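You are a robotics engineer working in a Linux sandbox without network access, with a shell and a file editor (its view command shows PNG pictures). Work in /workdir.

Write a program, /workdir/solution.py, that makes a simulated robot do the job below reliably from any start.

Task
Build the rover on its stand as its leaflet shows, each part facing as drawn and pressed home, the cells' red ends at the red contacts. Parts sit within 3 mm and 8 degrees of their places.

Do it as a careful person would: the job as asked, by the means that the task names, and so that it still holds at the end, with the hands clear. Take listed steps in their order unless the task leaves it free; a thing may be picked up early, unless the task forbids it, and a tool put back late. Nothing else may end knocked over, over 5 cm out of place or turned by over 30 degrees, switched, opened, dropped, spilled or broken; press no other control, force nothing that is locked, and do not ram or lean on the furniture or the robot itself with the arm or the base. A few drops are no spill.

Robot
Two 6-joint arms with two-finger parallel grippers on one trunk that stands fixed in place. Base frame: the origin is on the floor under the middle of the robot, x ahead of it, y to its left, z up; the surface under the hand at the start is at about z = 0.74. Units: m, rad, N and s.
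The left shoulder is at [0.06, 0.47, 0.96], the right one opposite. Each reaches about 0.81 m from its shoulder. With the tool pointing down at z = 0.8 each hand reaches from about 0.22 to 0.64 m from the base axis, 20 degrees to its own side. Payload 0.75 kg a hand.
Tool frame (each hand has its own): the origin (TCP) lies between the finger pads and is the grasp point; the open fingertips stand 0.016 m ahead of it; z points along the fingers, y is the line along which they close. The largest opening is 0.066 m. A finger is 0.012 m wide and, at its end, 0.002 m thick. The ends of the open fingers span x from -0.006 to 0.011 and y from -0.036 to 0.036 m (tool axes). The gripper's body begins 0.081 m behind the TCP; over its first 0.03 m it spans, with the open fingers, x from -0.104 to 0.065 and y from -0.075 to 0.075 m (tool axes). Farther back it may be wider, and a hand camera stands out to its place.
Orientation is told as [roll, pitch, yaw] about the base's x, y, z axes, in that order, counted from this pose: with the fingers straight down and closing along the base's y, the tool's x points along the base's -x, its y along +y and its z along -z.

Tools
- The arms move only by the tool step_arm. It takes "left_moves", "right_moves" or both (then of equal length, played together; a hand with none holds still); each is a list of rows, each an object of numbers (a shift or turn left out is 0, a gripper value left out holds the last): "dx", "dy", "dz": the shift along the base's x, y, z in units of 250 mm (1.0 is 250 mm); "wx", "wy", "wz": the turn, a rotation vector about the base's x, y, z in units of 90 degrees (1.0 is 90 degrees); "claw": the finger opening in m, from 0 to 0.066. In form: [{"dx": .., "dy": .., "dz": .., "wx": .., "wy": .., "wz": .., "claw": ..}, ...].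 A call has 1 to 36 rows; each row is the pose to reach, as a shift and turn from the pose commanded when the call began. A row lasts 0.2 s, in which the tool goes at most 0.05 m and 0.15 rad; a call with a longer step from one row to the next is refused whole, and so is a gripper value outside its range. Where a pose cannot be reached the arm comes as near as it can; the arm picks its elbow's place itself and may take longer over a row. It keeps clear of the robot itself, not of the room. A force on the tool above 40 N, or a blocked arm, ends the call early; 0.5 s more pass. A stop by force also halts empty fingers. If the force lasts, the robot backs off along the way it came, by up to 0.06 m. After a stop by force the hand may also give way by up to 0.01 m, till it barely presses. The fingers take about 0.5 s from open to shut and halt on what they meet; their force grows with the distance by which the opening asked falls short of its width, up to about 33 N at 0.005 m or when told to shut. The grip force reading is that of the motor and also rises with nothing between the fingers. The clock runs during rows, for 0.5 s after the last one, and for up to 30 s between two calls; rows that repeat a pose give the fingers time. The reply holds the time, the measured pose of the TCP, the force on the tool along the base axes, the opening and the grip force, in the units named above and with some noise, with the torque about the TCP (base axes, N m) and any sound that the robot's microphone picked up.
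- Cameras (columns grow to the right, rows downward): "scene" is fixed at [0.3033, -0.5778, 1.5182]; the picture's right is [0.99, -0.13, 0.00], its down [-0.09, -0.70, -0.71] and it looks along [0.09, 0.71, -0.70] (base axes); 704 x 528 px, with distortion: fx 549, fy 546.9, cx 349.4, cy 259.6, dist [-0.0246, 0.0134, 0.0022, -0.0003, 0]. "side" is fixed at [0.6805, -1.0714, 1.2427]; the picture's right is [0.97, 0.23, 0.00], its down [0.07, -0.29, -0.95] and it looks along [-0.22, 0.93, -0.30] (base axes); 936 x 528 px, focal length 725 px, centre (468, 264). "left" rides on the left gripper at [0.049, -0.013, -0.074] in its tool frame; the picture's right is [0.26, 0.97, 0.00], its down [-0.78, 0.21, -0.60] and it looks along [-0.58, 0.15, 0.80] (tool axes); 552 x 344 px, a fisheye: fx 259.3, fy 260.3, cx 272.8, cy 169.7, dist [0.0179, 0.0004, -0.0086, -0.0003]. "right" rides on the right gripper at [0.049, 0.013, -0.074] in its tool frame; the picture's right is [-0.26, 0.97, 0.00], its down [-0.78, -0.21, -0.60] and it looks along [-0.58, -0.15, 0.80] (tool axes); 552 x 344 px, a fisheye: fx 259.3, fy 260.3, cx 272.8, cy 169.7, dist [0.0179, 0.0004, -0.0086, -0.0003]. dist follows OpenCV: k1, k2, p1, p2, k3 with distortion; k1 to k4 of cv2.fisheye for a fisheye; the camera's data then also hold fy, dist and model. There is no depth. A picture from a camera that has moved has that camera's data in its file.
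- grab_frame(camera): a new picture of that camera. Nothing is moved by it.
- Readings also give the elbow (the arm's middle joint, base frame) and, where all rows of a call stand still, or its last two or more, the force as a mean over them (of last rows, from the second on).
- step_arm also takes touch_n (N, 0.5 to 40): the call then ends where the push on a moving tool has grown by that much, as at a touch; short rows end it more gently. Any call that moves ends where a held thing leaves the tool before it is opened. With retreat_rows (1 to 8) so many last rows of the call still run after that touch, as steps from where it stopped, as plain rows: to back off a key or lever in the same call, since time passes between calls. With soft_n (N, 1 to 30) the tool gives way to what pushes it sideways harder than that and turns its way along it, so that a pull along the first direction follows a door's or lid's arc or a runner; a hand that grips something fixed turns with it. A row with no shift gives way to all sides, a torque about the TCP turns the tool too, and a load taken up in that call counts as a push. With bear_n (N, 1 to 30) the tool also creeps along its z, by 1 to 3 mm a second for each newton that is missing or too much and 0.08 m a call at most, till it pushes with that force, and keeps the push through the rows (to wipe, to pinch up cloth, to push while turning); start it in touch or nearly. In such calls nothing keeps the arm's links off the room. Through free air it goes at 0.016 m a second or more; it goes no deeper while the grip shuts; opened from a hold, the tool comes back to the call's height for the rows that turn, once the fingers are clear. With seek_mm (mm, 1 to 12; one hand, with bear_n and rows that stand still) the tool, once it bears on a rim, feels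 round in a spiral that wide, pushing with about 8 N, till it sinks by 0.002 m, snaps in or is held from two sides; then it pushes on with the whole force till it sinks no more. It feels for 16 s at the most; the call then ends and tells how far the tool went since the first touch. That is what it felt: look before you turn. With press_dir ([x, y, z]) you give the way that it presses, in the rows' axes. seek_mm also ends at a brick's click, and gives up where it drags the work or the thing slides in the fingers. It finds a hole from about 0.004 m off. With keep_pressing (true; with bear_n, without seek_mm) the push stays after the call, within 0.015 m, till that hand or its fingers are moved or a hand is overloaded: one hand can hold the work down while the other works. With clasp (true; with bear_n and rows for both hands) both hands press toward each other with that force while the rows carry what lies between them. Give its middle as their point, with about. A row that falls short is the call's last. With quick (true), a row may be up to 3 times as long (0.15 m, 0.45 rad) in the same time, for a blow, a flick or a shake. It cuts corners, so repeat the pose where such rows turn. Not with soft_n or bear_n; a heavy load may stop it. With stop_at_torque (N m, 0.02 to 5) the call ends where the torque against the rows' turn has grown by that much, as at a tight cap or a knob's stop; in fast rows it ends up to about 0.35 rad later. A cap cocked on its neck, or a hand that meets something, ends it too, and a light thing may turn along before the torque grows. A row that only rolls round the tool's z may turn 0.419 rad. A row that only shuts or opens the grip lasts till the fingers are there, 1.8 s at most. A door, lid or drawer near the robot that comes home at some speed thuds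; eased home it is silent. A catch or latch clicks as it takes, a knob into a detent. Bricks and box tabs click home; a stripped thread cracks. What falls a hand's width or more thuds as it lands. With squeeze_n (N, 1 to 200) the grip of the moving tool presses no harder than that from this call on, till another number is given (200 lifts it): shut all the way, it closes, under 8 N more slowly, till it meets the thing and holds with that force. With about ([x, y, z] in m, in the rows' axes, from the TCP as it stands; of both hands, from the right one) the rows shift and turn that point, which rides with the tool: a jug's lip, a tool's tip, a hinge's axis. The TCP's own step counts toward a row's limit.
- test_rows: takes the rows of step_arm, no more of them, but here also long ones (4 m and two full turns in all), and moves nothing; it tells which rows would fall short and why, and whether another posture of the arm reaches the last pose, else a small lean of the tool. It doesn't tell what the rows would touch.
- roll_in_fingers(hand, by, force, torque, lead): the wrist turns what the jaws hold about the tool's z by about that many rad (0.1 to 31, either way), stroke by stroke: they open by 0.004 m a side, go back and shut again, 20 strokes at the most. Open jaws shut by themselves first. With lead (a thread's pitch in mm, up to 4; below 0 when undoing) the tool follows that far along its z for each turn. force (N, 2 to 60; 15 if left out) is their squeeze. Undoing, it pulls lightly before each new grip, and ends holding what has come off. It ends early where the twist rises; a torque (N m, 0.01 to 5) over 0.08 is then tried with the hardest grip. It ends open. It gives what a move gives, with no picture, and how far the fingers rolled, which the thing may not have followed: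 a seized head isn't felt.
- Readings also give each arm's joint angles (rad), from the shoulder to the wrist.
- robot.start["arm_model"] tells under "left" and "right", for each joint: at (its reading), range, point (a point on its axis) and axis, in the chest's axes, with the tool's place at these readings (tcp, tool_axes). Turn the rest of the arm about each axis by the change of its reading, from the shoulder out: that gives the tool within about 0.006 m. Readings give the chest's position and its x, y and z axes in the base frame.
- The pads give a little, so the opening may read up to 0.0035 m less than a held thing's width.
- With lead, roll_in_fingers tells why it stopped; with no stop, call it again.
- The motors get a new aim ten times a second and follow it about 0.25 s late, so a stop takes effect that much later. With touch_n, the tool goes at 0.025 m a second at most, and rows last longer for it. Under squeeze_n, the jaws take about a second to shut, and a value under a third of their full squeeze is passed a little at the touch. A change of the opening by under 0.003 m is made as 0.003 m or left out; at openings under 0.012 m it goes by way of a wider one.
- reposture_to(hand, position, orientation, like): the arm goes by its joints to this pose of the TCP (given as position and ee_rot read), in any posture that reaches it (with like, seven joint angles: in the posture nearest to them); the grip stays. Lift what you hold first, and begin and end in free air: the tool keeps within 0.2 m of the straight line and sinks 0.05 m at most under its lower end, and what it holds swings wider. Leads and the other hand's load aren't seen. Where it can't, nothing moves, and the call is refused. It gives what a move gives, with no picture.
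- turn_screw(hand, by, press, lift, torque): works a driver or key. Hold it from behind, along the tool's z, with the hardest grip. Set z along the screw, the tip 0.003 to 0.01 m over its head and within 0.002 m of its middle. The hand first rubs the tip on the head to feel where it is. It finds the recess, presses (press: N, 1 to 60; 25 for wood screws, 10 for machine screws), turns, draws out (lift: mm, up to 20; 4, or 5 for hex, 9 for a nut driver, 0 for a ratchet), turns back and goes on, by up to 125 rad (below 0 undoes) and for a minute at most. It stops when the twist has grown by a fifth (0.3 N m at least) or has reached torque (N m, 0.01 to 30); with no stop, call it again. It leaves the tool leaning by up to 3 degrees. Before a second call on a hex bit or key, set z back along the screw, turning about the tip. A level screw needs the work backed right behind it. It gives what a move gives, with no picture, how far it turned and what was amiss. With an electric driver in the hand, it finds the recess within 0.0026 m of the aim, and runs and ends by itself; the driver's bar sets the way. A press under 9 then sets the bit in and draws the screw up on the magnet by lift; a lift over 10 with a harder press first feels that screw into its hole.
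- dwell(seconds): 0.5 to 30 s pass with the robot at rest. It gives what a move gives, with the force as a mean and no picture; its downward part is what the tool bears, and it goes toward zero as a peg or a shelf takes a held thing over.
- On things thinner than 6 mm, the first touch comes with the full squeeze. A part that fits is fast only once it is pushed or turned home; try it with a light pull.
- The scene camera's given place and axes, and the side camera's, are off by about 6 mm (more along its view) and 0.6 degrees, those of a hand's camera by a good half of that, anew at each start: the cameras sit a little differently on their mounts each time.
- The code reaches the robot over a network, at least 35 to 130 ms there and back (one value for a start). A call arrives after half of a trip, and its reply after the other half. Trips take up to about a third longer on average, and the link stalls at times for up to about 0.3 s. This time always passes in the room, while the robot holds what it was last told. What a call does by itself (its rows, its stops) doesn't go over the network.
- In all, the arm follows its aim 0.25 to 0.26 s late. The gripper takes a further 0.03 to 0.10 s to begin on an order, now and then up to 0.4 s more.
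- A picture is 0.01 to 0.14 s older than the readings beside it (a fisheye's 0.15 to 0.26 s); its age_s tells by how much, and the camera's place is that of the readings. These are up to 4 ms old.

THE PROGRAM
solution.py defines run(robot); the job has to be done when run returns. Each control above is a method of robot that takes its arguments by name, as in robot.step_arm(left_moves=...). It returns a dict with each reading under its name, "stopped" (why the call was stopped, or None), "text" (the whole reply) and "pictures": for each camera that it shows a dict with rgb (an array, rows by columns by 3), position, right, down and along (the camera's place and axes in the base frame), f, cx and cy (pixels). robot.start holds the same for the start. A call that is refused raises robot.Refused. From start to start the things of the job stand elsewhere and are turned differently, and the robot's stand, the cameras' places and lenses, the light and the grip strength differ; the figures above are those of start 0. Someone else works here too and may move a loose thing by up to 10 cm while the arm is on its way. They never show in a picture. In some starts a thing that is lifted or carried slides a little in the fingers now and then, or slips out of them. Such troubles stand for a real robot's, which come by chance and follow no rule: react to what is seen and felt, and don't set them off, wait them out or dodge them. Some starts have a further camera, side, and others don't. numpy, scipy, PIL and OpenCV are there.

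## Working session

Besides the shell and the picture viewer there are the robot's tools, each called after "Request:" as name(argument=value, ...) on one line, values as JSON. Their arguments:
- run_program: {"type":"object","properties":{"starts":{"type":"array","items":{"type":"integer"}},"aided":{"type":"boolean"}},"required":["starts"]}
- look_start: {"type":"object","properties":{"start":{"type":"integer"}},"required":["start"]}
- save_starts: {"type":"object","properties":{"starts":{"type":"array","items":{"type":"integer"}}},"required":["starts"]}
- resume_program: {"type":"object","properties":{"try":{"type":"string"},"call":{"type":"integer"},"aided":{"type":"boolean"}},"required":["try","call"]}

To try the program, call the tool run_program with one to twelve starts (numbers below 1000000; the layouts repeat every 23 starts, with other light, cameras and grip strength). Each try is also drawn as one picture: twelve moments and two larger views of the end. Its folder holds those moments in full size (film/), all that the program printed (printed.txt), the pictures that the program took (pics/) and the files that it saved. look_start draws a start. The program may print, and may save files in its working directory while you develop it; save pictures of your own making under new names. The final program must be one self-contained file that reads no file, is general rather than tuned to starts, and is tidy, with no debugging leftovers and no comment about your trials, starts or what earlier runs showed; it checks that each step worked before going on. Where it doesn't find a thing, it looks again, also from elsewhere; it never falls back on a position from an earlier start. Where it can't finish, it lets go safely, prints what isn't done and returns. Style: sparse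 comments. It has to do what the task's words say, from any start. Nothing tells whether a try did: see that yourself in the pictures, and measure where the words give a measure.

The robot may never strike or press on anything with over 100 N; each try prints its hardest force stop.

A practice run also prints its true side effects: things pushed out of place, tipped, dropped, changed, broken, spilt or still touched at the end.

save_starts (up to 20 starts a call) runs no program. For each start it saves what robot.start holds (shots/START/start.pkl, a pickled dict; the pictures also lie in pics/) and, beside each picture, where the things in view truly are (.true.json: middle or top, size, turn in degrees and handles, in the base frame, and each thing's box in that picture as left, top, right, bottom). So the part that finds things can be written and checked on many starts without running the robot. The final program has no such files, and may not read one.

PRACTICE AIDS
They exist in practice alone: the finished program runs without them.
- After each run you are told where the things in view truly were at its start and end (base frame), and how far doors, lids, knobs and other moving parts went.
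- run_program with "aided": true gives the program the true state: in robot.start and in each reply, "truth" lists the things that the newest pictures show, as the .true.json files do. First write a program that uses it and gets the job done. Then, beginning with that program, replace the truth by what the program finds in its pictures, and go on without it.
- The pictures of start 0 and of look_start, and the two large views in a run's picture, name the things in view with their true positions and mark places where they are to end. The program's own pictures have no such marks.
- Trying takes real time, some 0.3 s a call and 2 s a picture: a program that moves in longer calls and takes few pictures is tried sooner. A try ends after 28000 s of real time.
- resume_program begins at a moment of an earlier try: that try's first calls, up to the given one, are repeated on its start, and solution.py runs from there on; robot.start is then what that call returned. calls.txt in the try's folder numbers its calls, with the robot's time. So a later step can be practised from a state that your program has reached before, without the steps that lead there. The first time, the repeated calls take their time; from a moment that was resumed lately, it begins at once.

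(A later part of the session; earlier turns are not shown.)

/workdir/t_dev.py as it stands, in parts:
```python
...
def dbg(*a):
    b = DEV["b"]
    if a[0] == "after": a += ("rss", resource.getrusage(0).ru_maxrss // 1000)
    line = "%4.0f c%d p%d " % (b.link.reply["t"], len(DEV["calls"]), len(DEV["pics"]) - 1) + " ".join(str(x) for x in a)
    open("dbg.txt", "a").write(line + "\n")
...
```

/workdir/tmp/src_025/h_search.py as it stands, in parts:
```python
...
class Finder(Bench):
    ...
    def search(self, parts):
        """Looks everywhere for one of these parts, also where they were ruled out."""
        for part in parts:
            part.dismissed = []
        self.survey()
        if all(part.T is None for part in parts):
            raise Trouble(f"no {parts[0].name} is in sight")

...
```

View /workdir/tmp/a.png

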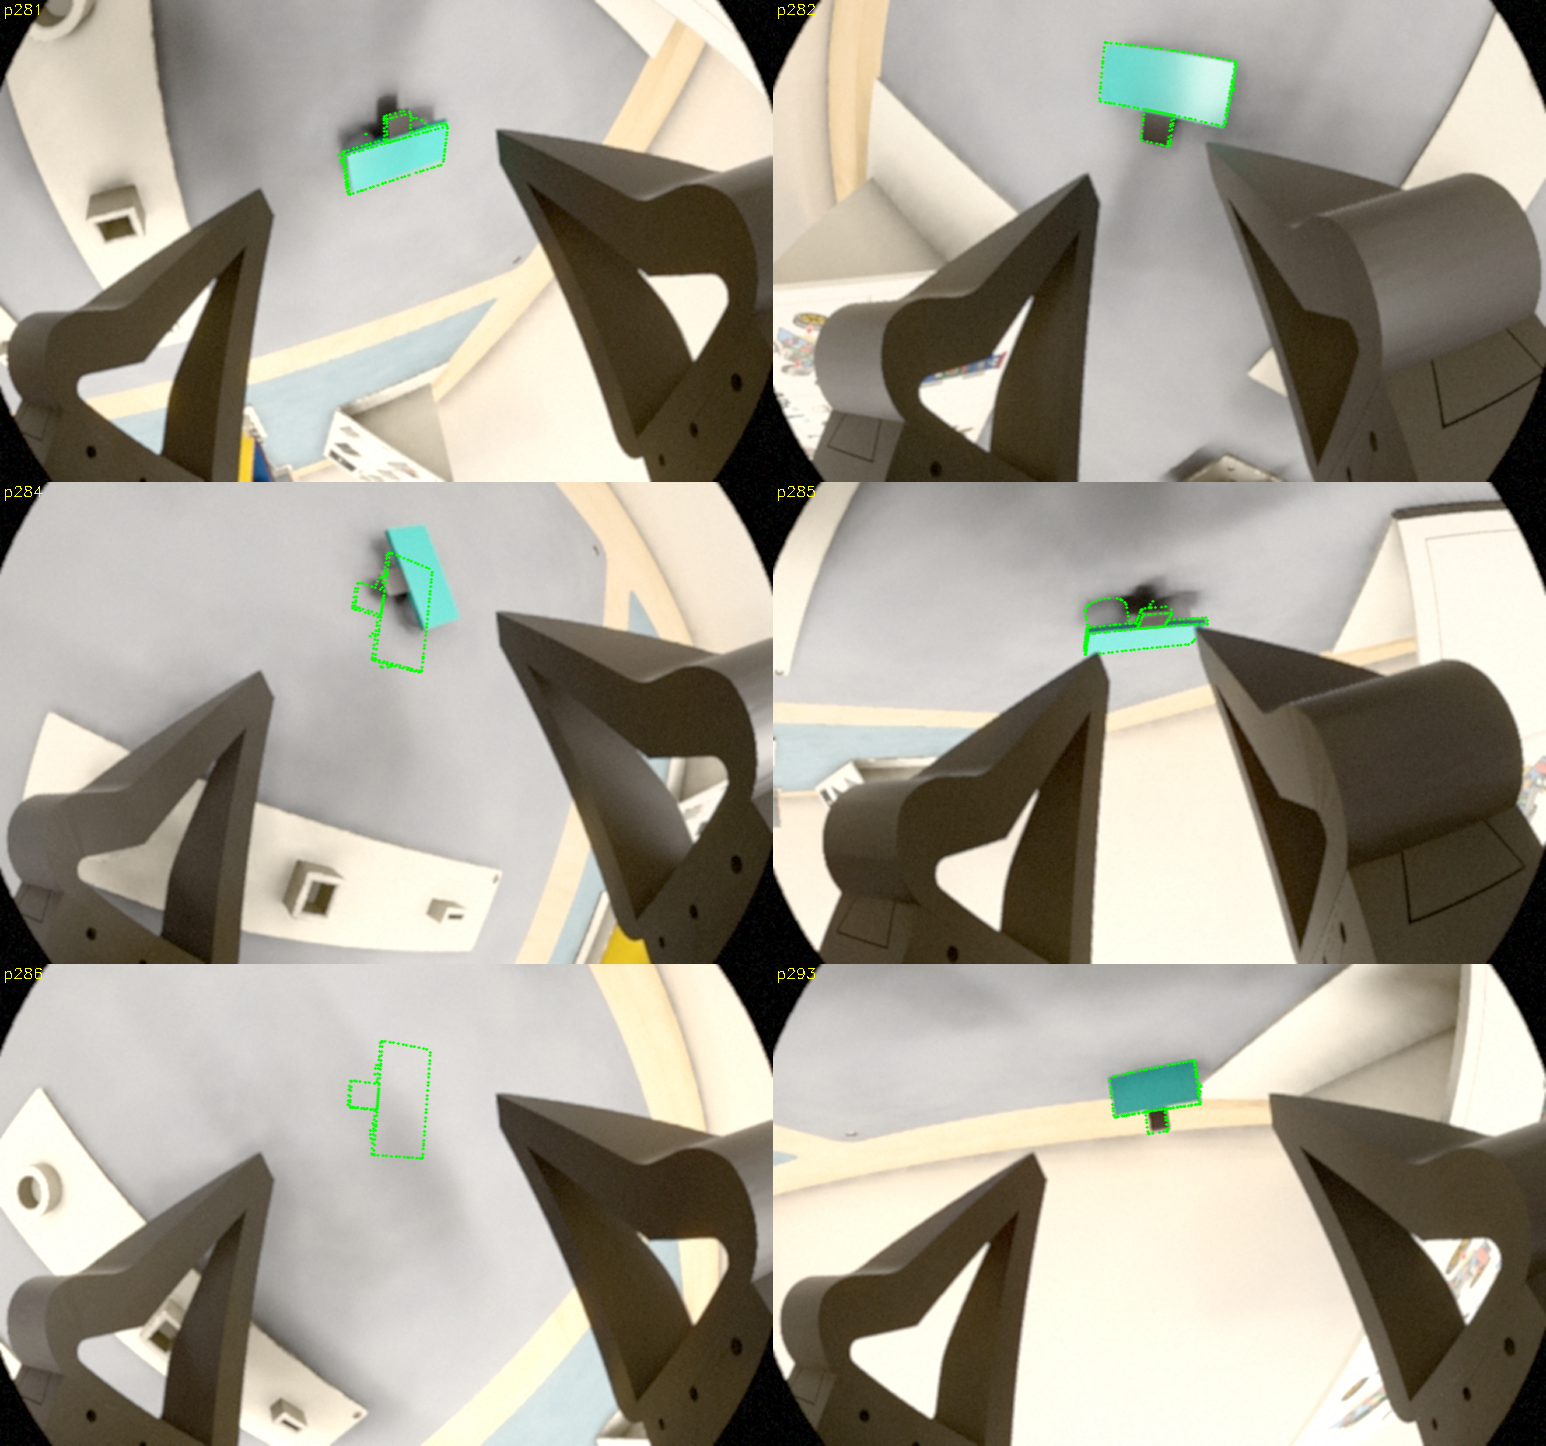

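```bash
cd /workdir; cat tmp/s.sh; cat tmp/ps.py; cat tmp/cl.py; grep -n "range sensor" runs/025_start70/dbg.txt | cut -c1-200 | head -40
```

```text
#!/bin/bash
# condensed log: s.sh RUN [regex]
sed -E 's/np\.float64\(([0-9.]{1,4})[0-9e-]*\)/\1/g; s/ +/ /g' runs/$1/dbg.txt | grep -E "${2:-pick|!!|peck|unsnap|after|GAVE|~|pressed home|unheard|no hold|next .*(hand_over|set_down)}" | cut -c1-${3:-120}
# sheet of whole pictures with the believed outlines: ps.py RUN i j k ...
import sys; sys.path.insert(0,'/workdir')
from V import *
L=Log(sys.argv[1]); ims=[]
for i in map(int,sys.argv[2:]):
    p=L.pic(i); outl=[Outline(p,s,T,[b for b in p.bodies if b[1] is not T],3) for s,T in p.bodies if s is CHASSIS or any(s is k.shape for k in KINDS.values())]
    im=overlay(p,[o for o in outl if len(o.pixels)],1.4 if p.rgb.shape[1]<600 else 1.1); cv2.putText(im,'p%d'%i,(3,14),0,.5,(255,255,0),1); ims.append(im)
sheet(ims,2)
# cl.py RUN first last : tool tip track per call (through the final calibration)
import sys; sys.path.insert(0,'/workdir')
from V import *
np.set_printoptions(precision=1)
run,a,z=sys.argv[1],int(sys.argv[2]),int(sys.argv[3]); L=Log(run)
n=sum(1 for k,r in L.calls[:a] if r is None); _,b=bench_from(run,min(n,len(L.pics)-1))
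for i in range(a-1,z):
    k,r=L.calls[i]
    if r is None: print('c%d'%(i+1),'pic',k,n); n+=1; continue
    b.link.reply=r
    for arm in b.arms:
        if arm.name+'_moves' in k:
            T=arm.tool; print('c%d %.0f'%(i+1,r['t']),arm.name[0],len(k[arm.name+'_moves']),'tip',apply(T,(1.8,0,16)),'z',T[:3,2]*10,'F',arm.force,'tq',arm.reading('torque')*10,'gap %.1f'%arm.gap,(r['stopped'] or '')[:50],*re.findall('heard: .*',r['text']))
5:  79 c41 p17 identify range sensor [ 216. -216.   15.] [1.1 1.1] 4
410:1753 c985 p281 examine range sensor [1.5 1.5 1.5] [np.float64(1.2234868714656029)] (np.float64(1.5015287524823293), np.float64(0.06360314087915682))
411:1753 c985 p281 lies range sensor 373.4 128.6 0
412:1753 c985 p281 pick range sensor right cost 15.9 (24, -18) 10.0 [-1.   0.   0.3] [2.3 0.  4.8] sunk -0.5 
413:1776 c1001 p282 closed range sensor [-0.3  1.4] gap 0.0 of 10.0 25.7
414:1780 c1003 p282 !! the range sensor isn't between the fingers
415:1785 c1007 p284 examine range sensor [1.4 1.1 1.1] [np.float64(0.3320095426092699)] (np.float64(17.234617269773953), np.float64(0.5282583928703415))
416:1785 c1007 p284 lies range sensor 389.6 149.1 0
417:1785 c1007 p284 pick range sensor right cost 11.8 (24, 0) 10.0 [-0.7  0.   0.7] [1.7 0.  3.7] sunk 0.1 
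418:1804 c1018 p285 closed range sensor [-1.6 -0.2] gap 0.0 of 10.0 26.1
419:1808 c1020 p285 !! the range sensor isn't between the fingers
420:1815 c1024 p287 examine range sensor [-0.5 -0.5 -0.5] [np.float64(-0.47825992123037986)] (np.float64(19.129374033481827), np.float64(1.3980404654893854))
421:1824 c1027 p288 examine range sensor [-0.6 -0.6 -0.6] [np.float64(-0.60220417042468)] (np.float64(31.17936733491619), np.float64(3.1361376032613446))
422:1824 c1027 p288 !! the range sensor isn't where it was seen
423:1837 c1033 p291 identify range sensor [ 378.6 -182.5    5. ] [1. 1.] 1
424:1848 c1038 p293 examine range sensor [1.5 1.5 1.5] [np.float64(0.7102305305682727)] (np.float64(0.6891021562602874), np.float64(0.07477316331349017))
425:1848 c1038 p293 lies range sensor 501.3 170.6 0
426:1848 c1038 p293 rake range sensor [ 378.1 -175.2   14.7] [(None, 25.0), ('mast', 27.4)]
427:1848 c1038 p293 !! the range sensor can't be reached
428:1857 c1042 p295 examine range sensor [1.4 1.3 1.3] [np.float64(0.9310658662207794)] (np.float64(1.7180402212856418), np.float64(0.05156636198449318))
429:1857 c1042 p295 lies range sensor 499.9 170.2 0
430:1857 c1042 p295 rake range sensor [ 376.8 -175.2   14.7] [(None, 25.0), ('mast', 27.4)]
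431:1857 c1042 p295 !! the range sensor can't be reached
432:1864 c1046 p297 examine range sensor [1.4 1.4 1.4] [np.float64(0.9181189317289572)] (np.float64(0.9291583153341636), np.float64(0.07545333658480562))
433:1864 c1046 p297 lies range sensor 501.0 169.5 0
434:1864 c1046 p297 rake range sensor [ 377.8 -175.3   14.7] [(None, 25.0), ('mast', 27.3)]
435:1864 c1046 p297 !! the range sensor can't be reached
436:1871 c1050 p299 examine range sensor [1.4 1.2 1.2] [np.float64(0.715698665569956)] (np.float64(1.3644062575549742), np.float64(0.02141203194040459))
437:1871 c1050 p299 lies range sensor 500.8 169.3 0
438:1871 c1050 p299 rake range sensor [ 377.5 -175.3   14.8] [(None, 25.0), ('mast', 27.3)]
439:1871 c1050 p299 !! the range sensor can't be reached
440:1878 c1054 p301 examine range sensor [1.4 1.3 1.3] [np.float64(0.890668738051658)] (np.float64(0.4069644572506561), np.float64(0.029698763042916937))
441:1878 c1054 p301 lies range sensor 500.6 169.1 0
442:1878 c1054 p301 rake range sensor [ 377.4 -175.2   14.7] [(None, 25.0), ('mast', 27.3)]
443:1878 c1054 p301 !! the range sensor can't be reached
444:1885 c1058 p303 examine range sensor [1.4 1.3 1.3] [np.float64(0.8100409569804137)] (np.float64(0.0), np.float64(0.01840829622653901))
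445:1885 c1058 p303 lies range sensor 500.7 169.1 0
446:1885 c1058 p303 rake range sensor [ 377.4 -175.4   14.7] [(None, 25.0), ('mast', 27.3)]
447:1885 c1058 p303 !! the range sensor can't be reached
448:1892 c1062 p305 examine range sensor [1.4 1.4 1.4] [np.float64(0.8841788857224809)] (np.float64(1.3604377953323559), np.float64(0.03615556695333053))
```

```bash
cd /workdir; cat > tmp/pk.py <<'E'
# pick outcome by part, width, skew over runs >= N
import sys,re,glob,collections
lo=int(sys.argv[1]) if len(sys.argv)>1 else 12
S=collections.defaultdict(list)
for f in sorted(glob.glob('/workdir/runs/*/dbg.txt')):
    run=f.split('/')[-2]
    if int(run[:3])<lo: continue
    L=[re.sub(' +',' ',l) for l in open(f)]
    for i,l in enumerate(L):
        m=re.search(r'pick (.*) (left|right) cost (\S+) \((.*?)\) (\S+) \[(.*?)\] \[(.*?)\]',l)
        if not m or 'NO ROUTE' in l: continue
        out='ok'
        for k in L[i+1:i+12]:
            if re.search(r' (pick|peck|next) ',k) and ' next ' not in k: break
            if '!!' in k: out=k.split('!!')[1].strip(); break
            if 'left the tool' in k: out='left tool'; break
        S[m[1],m[5][:4],m[4]!='0, 0'].append((run,m[4],m[6],m[7],out))
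for k in sorted(S):
    bad=[x for x in S[k] if x[-1]!='ok']
    print(k,len(S[k]),'bad',len(bad),dict(collections.Counter(re.sub('the %s |the fingers '%k[0],'',x[-1])[:22] for x in bad)))
if len(sys.argv)>2:
    for k in sorted(S):
        if k[0]==sys.argv[2] and (len(sys.argv)<4 or k[1].startswith(sys.argv[3])):
            for x in S[k]: print(k[1],*x)
E
python tmp/pk.py 12 "range sensor" 10; sed -n 1,60p src/c_models.py | grep -n -A12 "def range_sensor"; grep -n -A8 "def range_sensor" src/c_models.py; grep -n "PAD" src/b_kin.py src/c_models.py src/a_geom.py
```

```text
('bumper', '12.0', False) 60 bad 7 {"the fuse can't be reac": 1, "isn't where it was see": 1, "the fuse isn't where i": 4, 'left tool': 1}
('bumper', '12.0', True) 1 bad 0 {}
('cell', '18.0', False) 83 bad 1 {'left tool': 1}
('cell', '18.0', True) 10 bad 1 {'left tool': 1}
('computer', '16.8', False) 9 bad 0 {}
('computer', '30.4', False) 8 bad 1 {'left tool': 1}
('computer', '9.2', False) 35 bad 1 {'left tool': 1}
('fuse', '19.0', False) 40 bad 10 {'the arm was stopped on': 1, 'left tool': 1, "isn't between the fing": 1, "can't get round the fu": 7}
('fuse', '19.0', True) 9 bad 4 {"can't get round the fu": 2, "isn't between the fing": 1, 'sat askew in the finge': 1}
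('fuse', '20.0', False) 62 bad 6 {"isn't where it was see": 1, 'left tool': 5}
('fuse', '20.0', True) 4 bad 1 {"isn't between the fing": 1}
('fuse', '5.0', False) 2 bad 0 {}
('heat sink', '20.0', False) 39 bad 1 {"isn't between the fing": 1}
('heat sink', '20.0', True) 3 bad 0 {}
('lamp', '14.0', False) 91 bad 2 {"isn't where it was see": 1, 'has slipped out': 1}
('mast', '13.2', False) 19 bad 5 {'left tool': 1, "can't get round the ma": 3, 'the arm was stopped on': 1}
('mast', '16.0', False) 9 bad 6 {"can't get round the ma": 5, "the range sensor isn't": 1}
('mast', '22.0', False) 3 bad 3 {"isn't between the fing": 3}
('mast', '34.0', False) 46 bad 11 {'left tool': 4, "the right hand can't m": 1, "can't get round the ma": 3, "the range sensor isn't": 3}
('mast', '34.0', True) 8 bad 4 {'sat askew in the finge': 3, 'left tool': 1}
('motor board', '2.4', False) 17 bad 2 {"isn't between the fing": 1, 'the arm was stopped on': 1}
('motor board', '2.4', True) 1 bad 0 {}
('motor board', '24.0', False) 2 bad 0 {}
('motor board', '40.0', False) 21 bad 3 {'left tool': 3}
('motor board', '40.0', True) 8 bad 3 {"isn't between the fing": 3}
('range sensor', '10.0', False) 23 bad 1 {"isn't between the fing": 1}
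('range sensor', '10.0', True) 13 bad 10 {"isn't between the fing": 7, 'left tool': 1, "can't get round the ra": 2}
('range sensor', '14.8', False) 5 bad 2 {"can't get round the ra": 1, "isn't between the fing": 1}
('range sensor', '45.0', False) 11 bad 0 {}
('range sensor', '45.0', True) 8 bad 6 {"isn't between the fing": 4, "can't get round the ra": 1, 'the arm was stopped on': 1}
('scanner', '42.0', False) 53 bad 12 {'left tool': 2, "isn't between the fing": 8, "isn't where it was see": 1, "can't get round the sc": 1}
('wheel', '20.0', False) 32 bad 0 {}
('wheel', '55.4', False) 153 bad 13 {'the arm was stopped on': 3, 'no free way for the ar': 8, 'left tool': 2}
10.0 016_start11 0, 0 -0.9 0. 0.5 2.1 0. 4.2 ok
10.0 016_start22 0, 0 -0.9 0. 0.5 2.1 0. 4.2 ok
10.0 016_start3 0, 0 -0.9 0. 0.5 2.1 0. 4.2 ok
10.0 016_start5 0, 0 -0.9 0. 0.5 2.1 0. 4.2 ok
10.0 016_start7 0, 0 -1. 0. 0.3 2.3 0. 4.8 ok
10.0 018_start22 0, 0 -0.9 0. 0.5 2.1 0. 4.2 ok
10.0 018_start3 0, 0 -0.9 0. 0.5 2.1 0. 4.2 ok
10.0 019_start15 0, 0 -1. 0. 0.3 2.3 0. 4.8 ok
10.0 019_start16 0, 0 -0.9 0. 0.5 2.1 0. 4.2 ok
10.0 019_start18 0, 0 -0.9 0. 0.5 2.1 0. 4.2 ok
10.0 019_start21 0, 0 -0.9 0. 0.5 2.1 0. 4.2 ok
10.0 019_start35 0, 0 -0.9 0. 0.5 2.1 0. 4.2 ok
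10.0 022_start50 0, 0 -1. 0. 0.3 2.3 0. 4.8 the range sensor isn't between the fingers
10.0 022_start50 0, 0 -0.9 0. 0.5 2.1 0. 4.2 ok
10.0 022_start54 0, 0 -0.9 0. 0.5 2.1 0. 4.2 ok
10.0 022_start56 0, 0 -1. 0. 0.3 2.3 0. 4.8 ok
10.0 022_start60 0, 0 -1. 0. 0.3 2.3 0. 4.8 ok
10.0 022_start65 0, 0 -0.9 0. 0.5 2.1 0. 4.2 ok
10.0 025_start72 0, 0 -0.9 0. 0.5 2.1 0. 4.2 ok
10.0 025_start74 0, 0 -0.9 0. 0.5 2.1 0. 4.2 ok
10.0 025_start78 0, 0 -0.9 0. 0.5 2.1 0. 4.2 ok
10.0 025_start81 0, 0 -0.9 0. 0.5 2.1 0. 4.2 ok
10.0 025_start91 0, 0 -0.9 0. 0.5 2.1 0. 4.2 ok
10.0 018_start1 24, -18 -1. 0. 0.3 2.3 0. 4.8 the range sensor isn't between the fingers
10.0 018_start1 24, 18 -0.9 0. 0.5 2.1 0. 4.2 left tool
10.0 018_start12 24, 18 -0.7 0. 0.7 1.7 0. 3.7 the range sensor isn't between the fingers
10.0 018_start13 0, -12 -1. 0. 0. 3.6 0. 5.4 the fingers can't get round the range sensor
10.0 018_start13 0, 12 -1. 0. 0.3 3.5 0. 4.5 ok
10.0 019_start35 24, 0 -0.7 0. 0.7 1.7 0. 3.7 the range sensor isn't between the fingers
10.0 019_start36 0, -12 -1. 0. 0. 3.6 0. 5.4 the range sensor isn't between the fingers
10.0 019_start36 0, 12 -1. 0. 0.3 3.5 0. 4.5 ok
10.0 022_start54 24, -18 -0.9 0. 0.5 2.1 0. 4.2 the range sensor isn't between the fingers
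10.0 025_start70 24, -18 -1. 0. 0.3 2.3 0. 4.8 the range sensor isn't between the fingers
10.0 025_start70 24, 0 -0.7 0. 0.7 1.7 0. 3.7 the range sensor isn't between the fingers
10.0 025_start82 0, -12 -1. 0. 0. 3.6 0. 5.4 the fingers can't get round the range sensor
10.0 025_start82 0, 12 -1. 0. 0.3 3.5 0. 4.5 ok
131:def range_sensor():
132-    return [box("black", (0, 0), (1.2, 5.0), (0, 11.0)),
133-            box("teal", (0, 0), (1.2, 22.5), (11.0, 32.0))] + [
134-        rod("silver", (y, 21.8), [(8.0, -13.6), (8.0, -1.2)], axis="x") for y in (-13.0, 13.0)]
135-
136-
137-def wheel():
138-    return [rod("black", (0, 0), [(26.2, -9.7), (27.7, -8.0), (27.7, 8.0), (26.2, 9.7)], 21.1, axis="y"),
139-            rod("yellow", (0, 0), [(21.1, -8.9), (21.1, 8.9)], 5.9, axis="y"),
src/b_kin.py:6:PAD = np.array([1.8, 0, 11.0])
```

```bash
cd /workdir; python tmp/pk.py 12 "range sensor" 45 | grep "^45"; python tmp/pk.py 12 "range sensor" 14 | grep "^14"; python tmp/pk.py 12 "motor board" 40 | grep "^40" | grep -v " 0, 0 "; python tmp/pk.py 12 "scanner" 42 | grep "^42" | grep -v " ok$";  python tmp/pk.py 12 "mast" | grep -E "^(13|16|22|34)" | grep -v " 0, 0 .* ok$"; python tmp/pk.py 12 fuse | grep -E "^(19|20)" | grep -v " 0, 0 .* ok$"
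```

```text
45.0 016_start17 0, 0 -1. 0. -0.3  0. 0. 21.5 ok
45.0 018_start1 0, 0  1. 0. -0.3 -3.5 0. 29.9 ok
45.0 018_start12 0, 0 -0.5 0. -0.9  1.8 0. 24.6 ok
45.0 018_start12 0, 0 -0.7 0. -0.7  1.7 0. 30.7 ok
45.0 018_start17 0, 0 -1. 0. -0.3  0. 0. 21.5 ok
45.0 019_start16 0, 0 -0.9 0. -0.5  0. 0. 21.5 ok
45.0 019_start21 0, 0 -1. 0. -0.3  0. 0. 21.5 ok
45.0 019_start32 0, 0 -1. 0. 0.  0. 0. 21.5 ok
45.0 022_start46 0, 0 -1. 0. 0.3  0. 0. 21.5 ok
45.0 022_start52 0, 0 -0.7 0. 0.7  0. 0. 21.5 ok
45.0 022_start66 0, 0 -1. 0. 0.3  0. 0. 21.5 ok
45.0 016_start12 24, 18 -0.5 0. 0.9  0.6 0. 13.  the range sensor isn't between the fingers
45.0 016_start2 24, 18 -0.9 0. -0.5  2.1 0. 15.2 the fingers can't get round the range sensor
45.0 018_start12 24, 18 -0.5 0. 0.9  1.8 0. 18.4 the range sensor isn't between the fingers
45.0 018_start12 -15, 0 -0.9 0. -0.5  0. 0. 21.5 ok
45.0 018_start9 15, 0 -0.9 0. -0.5  0. 0. 21.5 the arm was stopped on its way
45.0 019_start15 0, -12 -0.9 0. -0.5  2.1 0. 15.2 ok
45.0 019_start32 24, 18 -1. 0. -0.3  3.5 0. 22.4 the range sensor isn't between the fingers
45.0 019_start35 -24, -18 -0.9 0. -0.5  3.1 0. 23.3 the range sensor isn't between the fingers
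14.8 018_start2 0, 0 0. 0.5 0.9 -6.2 12.4 20.8 ok
14.8 018_start9 0, 0 0. 0. 1.  -6.2 -13. 21.8 the fingers can't get round the range sensor
14.8 018_start9 0, 0 0. 0.3 1.  -6.2 13. 21.8 ok
14.8 019_start25 0, 0 0. 0.5 0.9 -6.2 12.4 20.8 the range sensor isn't between the fingers
14.8 025_start71 0, 0 0. 0.5 0.9 -6.2 12.4 20.8 ok
40.0 016_start17 -15, 0 -0.7 0. 0.7 4.5 0. 8.3 ok
40.0 016_start2 -24, 18 -0.9 0. 0.5 9. 0. 8.3 the motor board isn't between the fingers
40.0 018_start1 -15, 0 -0.7 0. 0.7 4.5 0. 8.3 ok
40.0 018_start17 -15, 0 -0.7 0. 0.7 4.5 0. 8.3 ok
40.0 018_start2 -24, 18 -0.9 0. 0.5 9. 0. 8.3 the motor board isn't between the fingers
40.0 019_start25 -15, 0 -0.7 0. 0.7 4.5 0. 8.3 ok
40.0 025_start70 -15, 0 -0.7 0. 0.7 4.5 0. 8.3 ok
40.0 025_start71 -24, 18 -0.9 0. 0.5 9. 0. 8.3 the motor board isn't between the fingers
42.0 019_start36 0, 0 -0.7 0. -0.7  0. -0. 31. left tool
42.0 019_start36 0, 0 -0. -0.3 1.   0. 0. 19. left tool
42.0 025_start70 0, 0  0.1 0.5 -0.9  0. 0. 27. the scanner isn't between the fingers
42.0 025_start91 0, 0  0.5 -0.1 -0.9  0. 0. 27. the scanner isn't between the fingers
42.0 025_start91 0, 0  0.1 -0.5 -0.9  0. 0. 23. the scanner isn't between the fingers
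42.0 025_start91 0, 0 -0. -0.5 -0.9  0. 0. 27. the scanner isn't where it was seen
42.0 025_start91 0, 0 -0.5 0. -0.9  0. -0. 27. the scanner isn't between the fingers
42.0 025_start91 0, 0  0.3 -0.4 -0.9  0. 0. 27. the scanner isn't between the fingers
42.0 025_start91 0, 0  0.4 -0.4 -0.9 -0. 0. 27. the scanner isn't between the fingers
42.0 025_start91 0, 0 -0.1 0.5 -0.9  0. 0. 27. the scanner isn't between the fingers
42.0 025_start91 0, 0 -0.5 -0.1 0.9  0. 0. 27. the fingers can't get round the scanner
42.0 025_start91 0, 0 -0.4 0.3 -0.9 -0. 0. 27. the scanner isn't between the fingers
13.2 019_start32 0, 0 -1. 0. 0.  0. 0. 55.5 left tool
13.2 019_start32 0, 0  0.9 0. -0.5  0. 0. 43. the fingers can't get round the mast
13.2 019_start36 0, 0 -1. 0. 0.3  0. 0. 68. the arm was stopped on its way
13.2 022_start60 0, 0 -1. 0. 0.3  0. 0. 18. the fingers can't get round the mast
13.2 022_start60 0, 0 -1. 0. 0.3  0. 0. 18. the fingers can't get round the mast
16.0 019_start36 0, 0  0. 0.5 -0.9  0. 0. 43. the fingers can't get round the mast
16.0 025_start78 0, 0  0. -0.7 -0.7  0. 1.7 44.7 the range sensor isn't where it was seen
16.0 025_start78 0, 0  0. -0.7 -0.7  0. 0. 43. the fingers can't get round the mast
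16.0 025_start78 0, 0  0. -0.9 -0.5  0. 0. 43. the fingers can't get round the mast
16.0 025_start78 0, 0  0. -0.9 -0.5  0. 2.1 56.7 the fingers can't get round the mast
16.0 025_start78 0, 0  0. -0.9 -0.5  0. 0. 43. the fingers can't get round the mast
22.0 025_start78 0, 0  0. 0.9 -0.5 -2. -8. 98.6 the mast isn't between the fingers
22.0 025_start78 0, 0  0. -0.9 -0.5 -2. 8. 98.6 the mast isn't between the fingers
22.0 025_start78 0, 0  0. -0.9 -0.5 -2. 8. 98.6 the mast isn't between the fingers
34.0 016_start5 0, 0 -1. 0. 0.3 -2. 0. 93. left tool
34.0 018_start13 0, 0 -1. 0. 0. -2. 0. 93. the right hand can't make out the mast
34.0 019_start32 0, 0 -0.7 0. -0.7  5.9 0. 98.  left tool
34.0 019_start32 0, 0  0.9 0. -0.5 -2. 0. 83. the fingers can't get round the mast
34.0 019_start32 0, 0  0.9 0. -0.5 -2. 0. 93. left tool
34.0 019_start32 0, 0  0.7 0. -0.7 -2. 0. 78. left tool
34.0 019_start35 0, 0 -0.7 0. -0.7 -2. 0. 93. the range sensor isn't where it was seen
34.0 022_start54 0, 0 -0.9 0. -0.5 -2. 0. 83. the range sensor isn't where it was seen
34.0 022_start60 0, 0 -1. 0. 0.3 -2. 0. 93. the fingers can't get round the mast
34.0 022_start60 0, 0 -1. 0. 0.3 -2. 0. 93. the fingers can't get round the mast
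34.0 025_start78 0, 0 -0.7 0. -0.7  5.9 0. 98.  the range sensor isn't where it was seen
34.0 016_start9 0, -12 -1. 0. -0.3 -2. 0. 93. ok
34.0 018_start1 15, 0 -0.9 0. 0.5  5.9 0. 88.  ok
34.0 018_start9 0, 12 -1. 0. -0.3 -2. 0. 93. ok
34.0 019_start15 0, 12 -1. 0. -0.3 -2. 0. 93. the mast sat askew in the fingers
34.0 019_start32 0, 12 -1. 0. -0.3 -2. 0. 93. the mast sat askew in the fingers
34.0 019_start36 24, 18 -0.9 0. -0.5 -2. 0. 93. the mast sat askew in the fingers
34.0 025_start70 15, 0 -0.9 0. 0.5  5.9 0. 83.  left tool
34.0 025_start78 0, 12 -1. 0. -0.3 -2. 0. 93. ok
19.0 016_start2 0, 0 -0.9 0. -0.5  0. 0. 13.5 the arm was stopped on its way
19.0 017_start11 0, 0 -1. 0. 0.3  2.3 -0. 12.9 left tool
19.0 018_start13 0, 0  0.5 0. -0.9  0. 0. 15. the fuse isn't between the fingers
19.0 018_start17 0, 0 -0.9 0. -0.5  2.1 -0. 16.2 the fingers can't get round the fuse
19.0 018_start17 0, 0  0.9 -0. -0.5 -2.1 0. 16.2 the fingers can't get round the fuse
19.0 025_start81 0, 0  0.7 0. -0.7  0. 0. 15. the fingers can't get round the fuse
19.0 025_start81 0, 0 -0.7 0. -0.7  0.8 -0. 15.8 the fingers can't get round the fuse
19.0 025_start81 0, 0 -0.5 0. -0.9  1.2 -0. 17.1 the fingers can't get round the fuse
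19.0 025_start81 0, 0  0.7 0. -0.7  0. 0. 15. the fingers can't get round the fuse
19.0 025_start81 0, 0 -0.5 0. -0.9  1.2 -0. 17.1 the fingers can't get round the fuse
19.0 016_start12 24, 0  1. -0. 0. -3.6 0. 17.  ok
19.0 016_start17 24, 0 -0.9 0. 0.5  2.1 -0. 8.8 ok
19.0 016_start2 24, 18 -0.7 0. 0.7 1.7 0. 8.3 the fingers can't get round the fuse
19.0 016_start2 24, -18 -0.9 0. 0.5 3.1 0. 8.2 the fuse isn't between the fingers
19.0 018_start17 15, 0  1. 0. -0.3 -1.2 0. 15.3 the fingers can't get round the fuse
19.0 019_start16 -15, 0 -1. 0. -0.3  3.5 -0. 15.9 ok
19.0 019_start32 15, 0  1. -0. 0.3 -3.5 0. 14.1 ok
19.0 022_start52 15, 0 -1. 0. 0.  3.6 -0. 15.  ok
19.0 025_start82 -24, 0 -1. 0. 0.  3.6 0. 10.  the fuse sat askew in the fingers
20.0 017_start14 0, 0  1. -0. 0. -3.6 0. 10.  the fuse isn't where it was seen
20.0 018_start17 0, 0 -1. 0. 0.  3.6 -0. 10.  left tool
20.0 018_start2 0, 0 -1. 0. 0.  3.6 -0. 10.  left tool
20.0 022_start60 0, 0  1. -0. 0. -2.4 0. 10.  left tool
20.0 025_start71 0, 0 -1. 0. 0.  3.6 -0. 10.  left tool
20.0 025_start71 0, 0 -1. 0. 0.  3.6 -0. 10.  left tool
20.0 016_start9 24, 0 -0.7 -0.7 0.   2.5 2.5 10.  ok
20.0 018_start13 15, 0 -1. 0. 0.  3.6 -0. 10.  the fuse isn't between the fingers
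20.0 022_start56 15, 0  1. -0. 0. -3.6 0. 10.  ok
20.0 022_start60 -15, 0 -0.7 -0.7 0.   2.5 2.5 10.  ok
```

```bash
cd /workdir; cat src/b_kin.py | sed -n 1,20p; grep -n -B1 -A22 "^def fingers" src/c_models.py; grep -n -A28 "^def hand_spheres" src/c_models.py; grep -n -A12 "^def hand_at" src/c_models.py; grep -n -A14 "^def clearance" src/*.py | cut -d- -f3-
```

```text
# ---------------------------------------------------------------- kinematics

UPPER_ARM, FOREARM, HAND_LENGTH = np.array([59.6, 0, 300.0]), 300.0, 199.7
JOINT_RANGE = np.array([(-3.05, 3.05), (-1.81, 1.22), (0.04, 3.1), (-3.05, 3.05), (-1.83, 2.2), (-3.05, 3.05)])
TOOL_DOWN = np.diag([-1.0, 1, -1])
PAD = np.array([1.8, 0, 11.0])


def within_range(q):
    return ((q > JOINT_RANGE[:, 0]) & (q < JOINT_RANGE[:, 1])).all()


def about(axis, angle):
    """Rotation matrices about a coordinate axis, for any array of angles."""
    i, j = (axis + 1) % 3, (axis + 2) % 3
    R = np.zeros(np.shape(angle) + (3, 3))
    R[..., axis, axis] = 1
    R[..., i, i] = R[..., j, j] = np.cos(angle)
    R[..., j, i] = np.sin(angle)
    R[..., i, j] = -R[..., j, i]
142-
143:def fingers(gap, colour):
144-    blade = [(x, y, 16) for x in (-3.05, 6.7) for y in (-0.05, 2.15)] + [(17.7, 6.2, -36), (17.7, 25, -36), (-19, 25, -36)]
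145-    blade += [(-28.5, 7.3, -57), (-28.5, 27.1, -57), (18.2, 7.3, -57), (18.2, 27.1, -57)]
146-    boss = loft([(circle(9.6), y) for y in (7.5, 26.6)], (16.8, -49.2), "y")
147-    root = loft([(rectangle(19.1, 9.5), z) for z in (-81, -57)], (-0.9, 17.5), "z")
148-    return [(colour, (np.array(points) + (0, gap / 2, 0)) * (1, side, 1), None, 0, "z")
149-            for side in (1, -1) for points in (blade, boss, root)]
150-
151-
152-def palm():
153-    return [box("blind", (0, 0), (22, 75), (-120, -81)), box("blind", (-32, 0), (72, 34), (-135, -82)),
154-            rod("blind", (0, 0), [(40, -200), (40, -135)])]
155-
156-
157-@functools.cache
158-def hand_spheres(side):
159-    """Centres, radii and, for the fingers, the side to which they open; far from the tips they leave more room."""
160-    rows = []
161-    for h in (1.2, 3.5, 6.5, 10.3, 15, 21, 28.5, 38, 50, 65, 83):
162-        k = min(h, 58)
163-        r = 1.0 + 0.16 * k
164-        for x in np.linspace(-3.05 - 0.35 * k + r, 6.7 + 0.21 * k - r, 4 if h < 5 else 3):
165-            rows += [(x, s * (0.12 * k + r), 16 - h, r + 0.05 * h, s) for s in (-1, 1)]
158:def hand_spheres(side):
159-    """Centres, radii and, for the fingers, the side to which they open; far from the tips they leave more room."""
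160-    rows = []
161-    for h in (1.2, 3.5, 6.5, 10.3, 15, 21, 28.5, 38, 50, 65, 83):
162-        k = min(h, 58)
163-        r = 1.0 + 0.16 * k
164-        for x in np.linspace(-3.05 - 0.35 * k + r, 6.7 + 0.21 * k - r, 4 if h < 5 else 3):
165-            rows += [(x, s * (0.12 * k + r), 16 - h, r + 0.05 * h, s) for s in (-1, 1)]
166-    rows += [(17, s * 17, -49, 15, s) for s in (-1, 1)]
167-    rows += [(0, y, -99, 27, 0) for y in (-56, -28, 0, 28, 56)]
168-    rows += [(0, 0, -130, 44, 0), (0, 0, -165, 44, 0), (0, 0, -200, 50, 0), (-45, 0, -112, 27, 0),
169-             (-80, -8, -104, 34, 0), (-80, 8, -104, 34, 0), (52, 13 * side, -86, 23, 0), (35, 13 * side, -110, 23, 0)]
170-    rows = np.array(rows)
171-    return rows[:, :3], rows[:, 3], rows[:, 4]
172-
173-
174-def hand_at(Ts, gap, side=0):
175-    """Spheres that fill a hand at each tool pose."""
176-    centres, radii, opening = hand_spheres(side)
177-    local = centres + (np.minimum(gap, 66.0)[..., None] * opening / 2)[..., None] * EY
178-    return local @ np.swapaxes(Ts[..., :3, :3], -1, -2) + Ts[..., None, :3, 3], radii
174:def hand_at(Ts, gap, side=0):
175-    """Spheres that fill a hand at each tool pose."""
176-    centres, radii, opening = hand_spheres(side)
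177-    local = centres + (np.minimum(gap, 66.0)[..., None] * opening / 2)[..., None] * EY
178-    return local @ np.swapaxes(Ts[..., :3, :3], -1, -2) + Ts[..., None, :3, 3], radii
src/a_geom.py:234:def clearance(bodies, centres, radii, most=30.0):
    """Least room between (shape, pose) pairs and each set of spheres, told up to a limit."""
    least = np.full(len(centres), float(most))
    for group in (radii > 12, radii <= 12):
        sets = np.flatnonzero(least > -10)
        if not group.any() or not len(sets):
            continue
        points, reach = centres[sets][:, group].reshape(-1, 3), np.tile(radii[group], len(sets))
        room, low, high = np.full(len(points), float(most)), points.T.copy().min(1), points.T.copy().max(1)
        for shape, T in bodies:
            middle, half = apply(T, shape.middle), np.abs(T[:3, :3]) @ shape.half
            if length(np.maximum(np.abs(np.clip(middle, low, high) - middle) - half, 0)) > most + radii[group].max():
                continue
            local = (points - T[:3, 3]) @ T[:3, :3]
            index = np.flatnonzero(length(np.maximum(np.abs(local - shape.middle) - shape.half, 0)) <= room.clip(0) + reach)
```

```bash
cd /workdir; for r in 025_start78 025_start70; do tmp/s.sh $r "!!|GAVE|~ stop|rake|thud|pop|stroke|heard: [^s]|left the" 170; echo; done | head -90; grep -c "left the tool" runs/02[2-5]*/dbg.txt
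```

```text
 214 c132 p39 rake fuse [ 269.6 -227.7 2.4] [(None, 25.0), ('bumper', 4.8), ('mast', 7.5)]
 246 c153 p43 next bumper right [('stroke', 4.1)]
 262 c163 p44 stroke bumper right [-91.9 -91.9 0. ] height 1.4
 290 c174 p47 !! the fuse isn't where it was seen
 314 c183 p50 ~ stopped in row 13 (right hand): the held thing left the tool; the commanded pose is now the measured one stopped in row 13 (right hand): the held thing le
 317 c183 p50 !! the arm was stopped on its way
 317 c184 p51 !! the bumper has slipped out
 334 c194 p56 rake fuse [ 248.8 -265.6 2.4] [(None, 25.0), ('bumper', 5.1), ('mast', 7.1)]
 363 c212 p60 next bumper right [('stroke', 3.7)]
 378 c222 p61 stroke bumper right [-70.7 -70.7 0. ] height 1.0
 401 c233 p64 !! the fuse isn't where it was seen
 781 c481 p119 !! the heat sink isn't between the fingers
 790 c487 p122 !! the heat sink isn't where it was seen
 910 c569 p142 ~ stopped in row 16 (left hand): the held thing left the tool; the commanded pose is now the measured one heard: thud | stopped in row 16 (left hand): the 
 914 c569 p142 !! the arm was stopped on its way
 914 c570 p143 !! the motor board has slipped out
1073 c652 p182 GAVE UP motor board no motor board is in sight
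1270 c778 p210 rake range sensor [151.7 40.2 7.4] [(None, 25.0), ('mast', 19.5)]
1310 c799 p214 next mast right [('stroke', inf), ('set_down', 19.6)]
1354 c828 p219 next mast left [('stroke', 10.6), ('hand_over', 25.9), ('set_down', 18.1)]
1371 c839 p220 stroke mast left [ 33.6 125.6 0. ] height 4.4
1402 c851 p223 !! the range sensor isn't where it was seen
1429 c860 p226 ~ stopped in row 19 (left hand): the held thing left the tool; the commanded pose is now the measured one stopped in row 19 (left hand): the held thing lef
1433 c860 p226 !! the arm was stopped on its way
1433 c861 p227 !! the mast has slipped out
1457 c872 p232 rake range sensor [184.9 156.7 7.4] [(None, 25.0), ('mast', 8.0)]
1487 c889 p235 !! the mast isn't between the fingers
1511 c906 p239 next mast left [('stroke', 7.0)]
1531 c917 p240 stroke mast left [ 0. 130. 0.] height -0.6
1556 c928 p243 !! the range sensor isn't where it was seen
1737 c1046 p265 !! the fingers can't get round the mast
1758 c1059 p268 !! the fingers can't get round the mast
1788 c1077 p272 !! the fingers can't get round the mast
1818 c1095 p275 !! the mast isn't between the fingers
1852 c1115 p279 !! the mast isn't between the fingers
1874 c1126 p282 !! the fingers can't get round the mast

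 168 c74 p32 rake mast [178.5 110.8 8.9] [(None, 25.0), ('bumper', 14.6)]
 199 c92 p36 next bumper right [('stroke', inf), ('hand_over', 15.4)]
 233 c110 p39 next bumper left [('stroke', 8.2), ('hand_over', 21.6)]
 258 c130 p40 stroke bumper left [ 0. 130. 0.] height -1.6
 536 c310 p81 rake lamp [153.2 17.2 12. ] [(None, 25.0), ('bumper', 7.7), ('mast', 13.2)]
 580 c330 p86 next bumper right [('stroke', 6.7), ('hand_over', 15.0)]
 601 c341 p87 stroke bumper right [ -65. -112.6 0. ] height -2.5
 630 c352 p89 ~ stopped in row 7 (right hand): the held thing left the tool; the commanded pose is now the measured one heard: thud | stopped in row 7 (right hand): the h
 632 c352 p89 !! the arm was stopped on its way
 632 c353 p90 !! the bumper has slipped out
 975 c578 p142 !! the motor board isn't where it was seen
1129 c668 p162 !! the scanner isn't between the fingers
1139 c674 p165 !! the scanner isn't where it was seen
1483 c825 p234 !! the scanner isn't where it was seen
1780 c1003 p282 !! the range sensor isn't between the fingers
1808 c1020 p285 !! the range sensor isn't between the fingers
1824 c1027 p288 !! the range sensor isn't where it was seen
1848 c1038 p293 rake range sensor [ 378.1 -175.2 14.7] [(None, 25.0), ('mast', 27.4)]
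1848 c1038 p293 !! the range sensor can't be reached
1857 c1042 p295 rake range sensor [ 376.8 -175.2 14.7] [(None, 25.0), ('mast', 27.4)]
1857 c1042 p295 !! the range sensor can't be reached
1864 c1046 p297 rake range sensor [ 377.8 -175.3 14.7] [(None, 25.0), ('mast', 27.3)]
1864 c1046 p297 !! the range sensor can't be reached
1871 c1050 p299 rake range sensor [ 377.5 -175.3 14.8] [(None, 25.0), ('mast', 27.3)]
1871 c1050 p299 !! the range sensor can't be reached
1878 c1054 p301 rake range sensor [ 377.4 -175.2 14.7] [(None, 25.0), ('mast', 27.3)]
1878 c1054 p301 !! the range sensor can't be reached
1885 c1058 p303 rake range sensor [ 377.4 -175.4 14.7] [(None, 25.0), ('mast', 27.3)]
1885 c1058 p303 !! the range sensor can't be reached
1892 c1062 p305 rake range sensor [ 377.7 -175.3 14.7] [(None, 25.0), ('mast', 27.3)]
1892 c1062 p305 !! the range sensor can't be reached
1892 c1062 p305 GAVE UP range sensor the range sensor can't be reached
1936 c1086 p310 ~ stopped in row 7 (left hand): the held thing left the tool; the commanded pose is now the measured one heard: thud | stopped in row 7 (left hand): the h
1940 c1086 p310 !! the arm was stopped on its way
1940 c1087 p311 !! the mast has slipped out
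2226 c1256 p349 !! no free way for the arm
2293 c1287 p356 ~ stopped in row 3 (right hand): the force on the tool passed its limit at 49 N (the readings are from after the stop); the commanded pose is now the meas
2295 c1287 p356 !! the arm was stopped on its way
2336 c1310 p366 ~ stopped in row 2 (right hand): the force on the tool passed its limit at 40 N (the readings are from after the stop); the commanded pose is now the meas
2352 c1317 p370 !! the wheel doesn't go in
2543 c1440 p395 ~ stopped in row 6 (left hand): the held thing left the tool; the commanded pose is now the measured one stopped in row 6 (left hand): the held thing left
2545 c1441 p396 !! the wheel has slipped out

runs/022_start46/dbg.txt:0
runs/022_start50/dbg.txt:0
runs/022_start52/dbg.txt:0
runs/022_start54/dbg.txt:0
runs/022_start56/dbg.txt:0
runs/022_start60/dbg.txt:1
runs/022_start65/dbg.txt:0
runs/022_start66/dbg.txt:0
runs/023_start65/dbg.txt:0
runs/024_start65/dbg.txt:0
runs/025_start70/dbg.txt:3
runs/025_start71/dbg.txt:3
runs/025_start72/dbg.txt:0
runs/025_start74/dbg.txt:1
runs/025_start78/dbg.txt:3
runs/025_start81/dbg.txt:0
runs/025_start82/dbg.txt:0
runs/025_start91/dbg.txt:0
```

```bash
cd /workdir; sed -E 's/np\.float64\(([0-9.]{1,4})[0-9e-]*\)/\1/g; s/ +/ /g' runs/025_start78/dbg.txt | awk '$1>860 && $1<960' | cut -c1-200; python tmp/cl.py 025_start78 560 572
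```

```text
 874 c546 p138 closed motor board [1.5 0.2] gap 38.8 of 40.0 33.2
 876 c548 p139 grip motor board 1.66 gap 38.8 [-0.9 -0.1 -0.2 -0. 0.4 0.3] 
 876 c548 p139 next motor board right [('finish', inf), ('hand_over', 8.9)]
 884 c551 p140 grip motor board 1.70 gap 38.8 [ 0.8 0.1 0.6 0. 1.3 -0. ] 
 901 c563 p141 closed motor board [1.7 0.2] gap 8.2 of 8.6 33.2
 910 c568 p142 grip motor board 0.84 gap 8.2 [ 0.3 -0.3 0.3 1.2 -0.3 -0.2] 
 910 c568 p142 next motor board left [('finish', 0.6)]
 910 c569 p142 ~ stopped in row 16 (left hand): the held thing left the tool; the commanded pose is now the measured one heard: thud | stopped in row 16 (left hand): the held thing left the tool; the 
 914 c569 p142 !! the arm was stopped on its way
 914 c570 p143 slid -1.2
 914 c570 p143 grip motor board -0.07 gap 0.0 [ 1.3 -0.2 -0.5 0.1 3. -1.8] 
 914 c570 p143 !! the motor board has slipped out
 924 c576 p146 identify motor board [-92. 31.6 66. ] [-0. -0.] 2
 924 c576 p146 identify motor board [-92. -20.4 66. ] [0. 0.] 2
 924 c576 p146 identify motor board [-40. 39.6 66. ] [0. 0.] 3
 924 c576 p146 identify motor board [-68. 3.6 66. ] [0.1 0. ] 2
 924 c576 p146 identify motor board [48. 35.6 15. ] [0. 0.] 2
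 924 c576 p146 identify motor board [-44. -20.4 66. ] [0. 0.] 2
 958 c595 p155 identify motor board [-96. -16. 66.] [-0.2 -0.2] 4
 958 c595 p155 identify motor board [-96. 16. 66.] [-0.1 -0.2] 4
 958 c595 p155 identify motor board [-80. 44. 66.] [-0.1 -0.1] 4
 958 c595 p155 identify motor board [92. 24. 66.] [0. 0.] 4
 958 c595 p155 identify motor board [-36. 40. 66.] [0. 0.] 4
 958 c595 p155 identify motor board [100. -8. 66.] [0. 0.] 2
c560 898 l 2 tip [-128.6  226.5  126.6] z [-0.7 -9.8 -2. ] F [-1.   0.4  1. ] tq [-0.6  0.  -0.7] gap 17.9 
c561 899 l 2 tip [-129.1  224.3  126.5] z [-0.7 -9.8 -2. ] F [-2.   0.5  0.9] tq [-1.   0.1 -0.7] gap 17.9 
c562 900 l 2 tip [-128.5  222.1  125.8] z [-0.7 -9.8 -2. ] F [-1.3 -0.7  0.6] tq [-0.9 -0.1 -0.7] gap 17.9 
c563 901 l 3 tip [-127.6  221.5  125.3] z [-0.7 -9.8 -2. ] F [-0.8  0.5  2.2] tq [-0.3 -0.2 -0.4] gap 8.2 
c564 902 r 3 tip [-130.4  220.9  126.6] z [ 1.2  7.9 -6. ] F [-1.2 -3.   0.2] tq [ 0.1 -0.2  0. ] gap 48.8 
c565 905 r 8 tip [-134.8  193.8  146.6] z [ 1.2  7.9 -6. ] F [ 0.7  3.9 -1.1] tq [ 0.3 -0.2  0.1] gap 48.8 
c566 906 r 4 tip [-140.4  166.1  165.8] z [ 1.2  7.9 -6. ] F [ 0.9  3.6 -0.9] tq [-0.8  0.1  0.9] gap 48.8 
c567 910 r 18 tip [-164.6 -455.6  255.4] z [  0.3   0.3 -10. ] F [ 2.4 -0.7 -0.5] tq [ 0.3 -1.  -0.5] gap 48.8 
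c568 pic left 142
c569 914 l 20 tip [-122.8  156.9  112.9] z [-4.9 -7.4 -4.6] F [-2.   0.9  1.3] tq [-0.6  0.8 -0.6] gap 0.0 stopped in row 16 (left hand): the held thing left heard: thud
c570 pic left 143
c571 917 l 7 tip [-96.3 202.  184.7] z [-3.4 -6.2 -7.1] F [ 0.7 -1.1 -1.3] tq [-0.4  0.6 -0.1] gap 65.9 
c572 pic left 144
```

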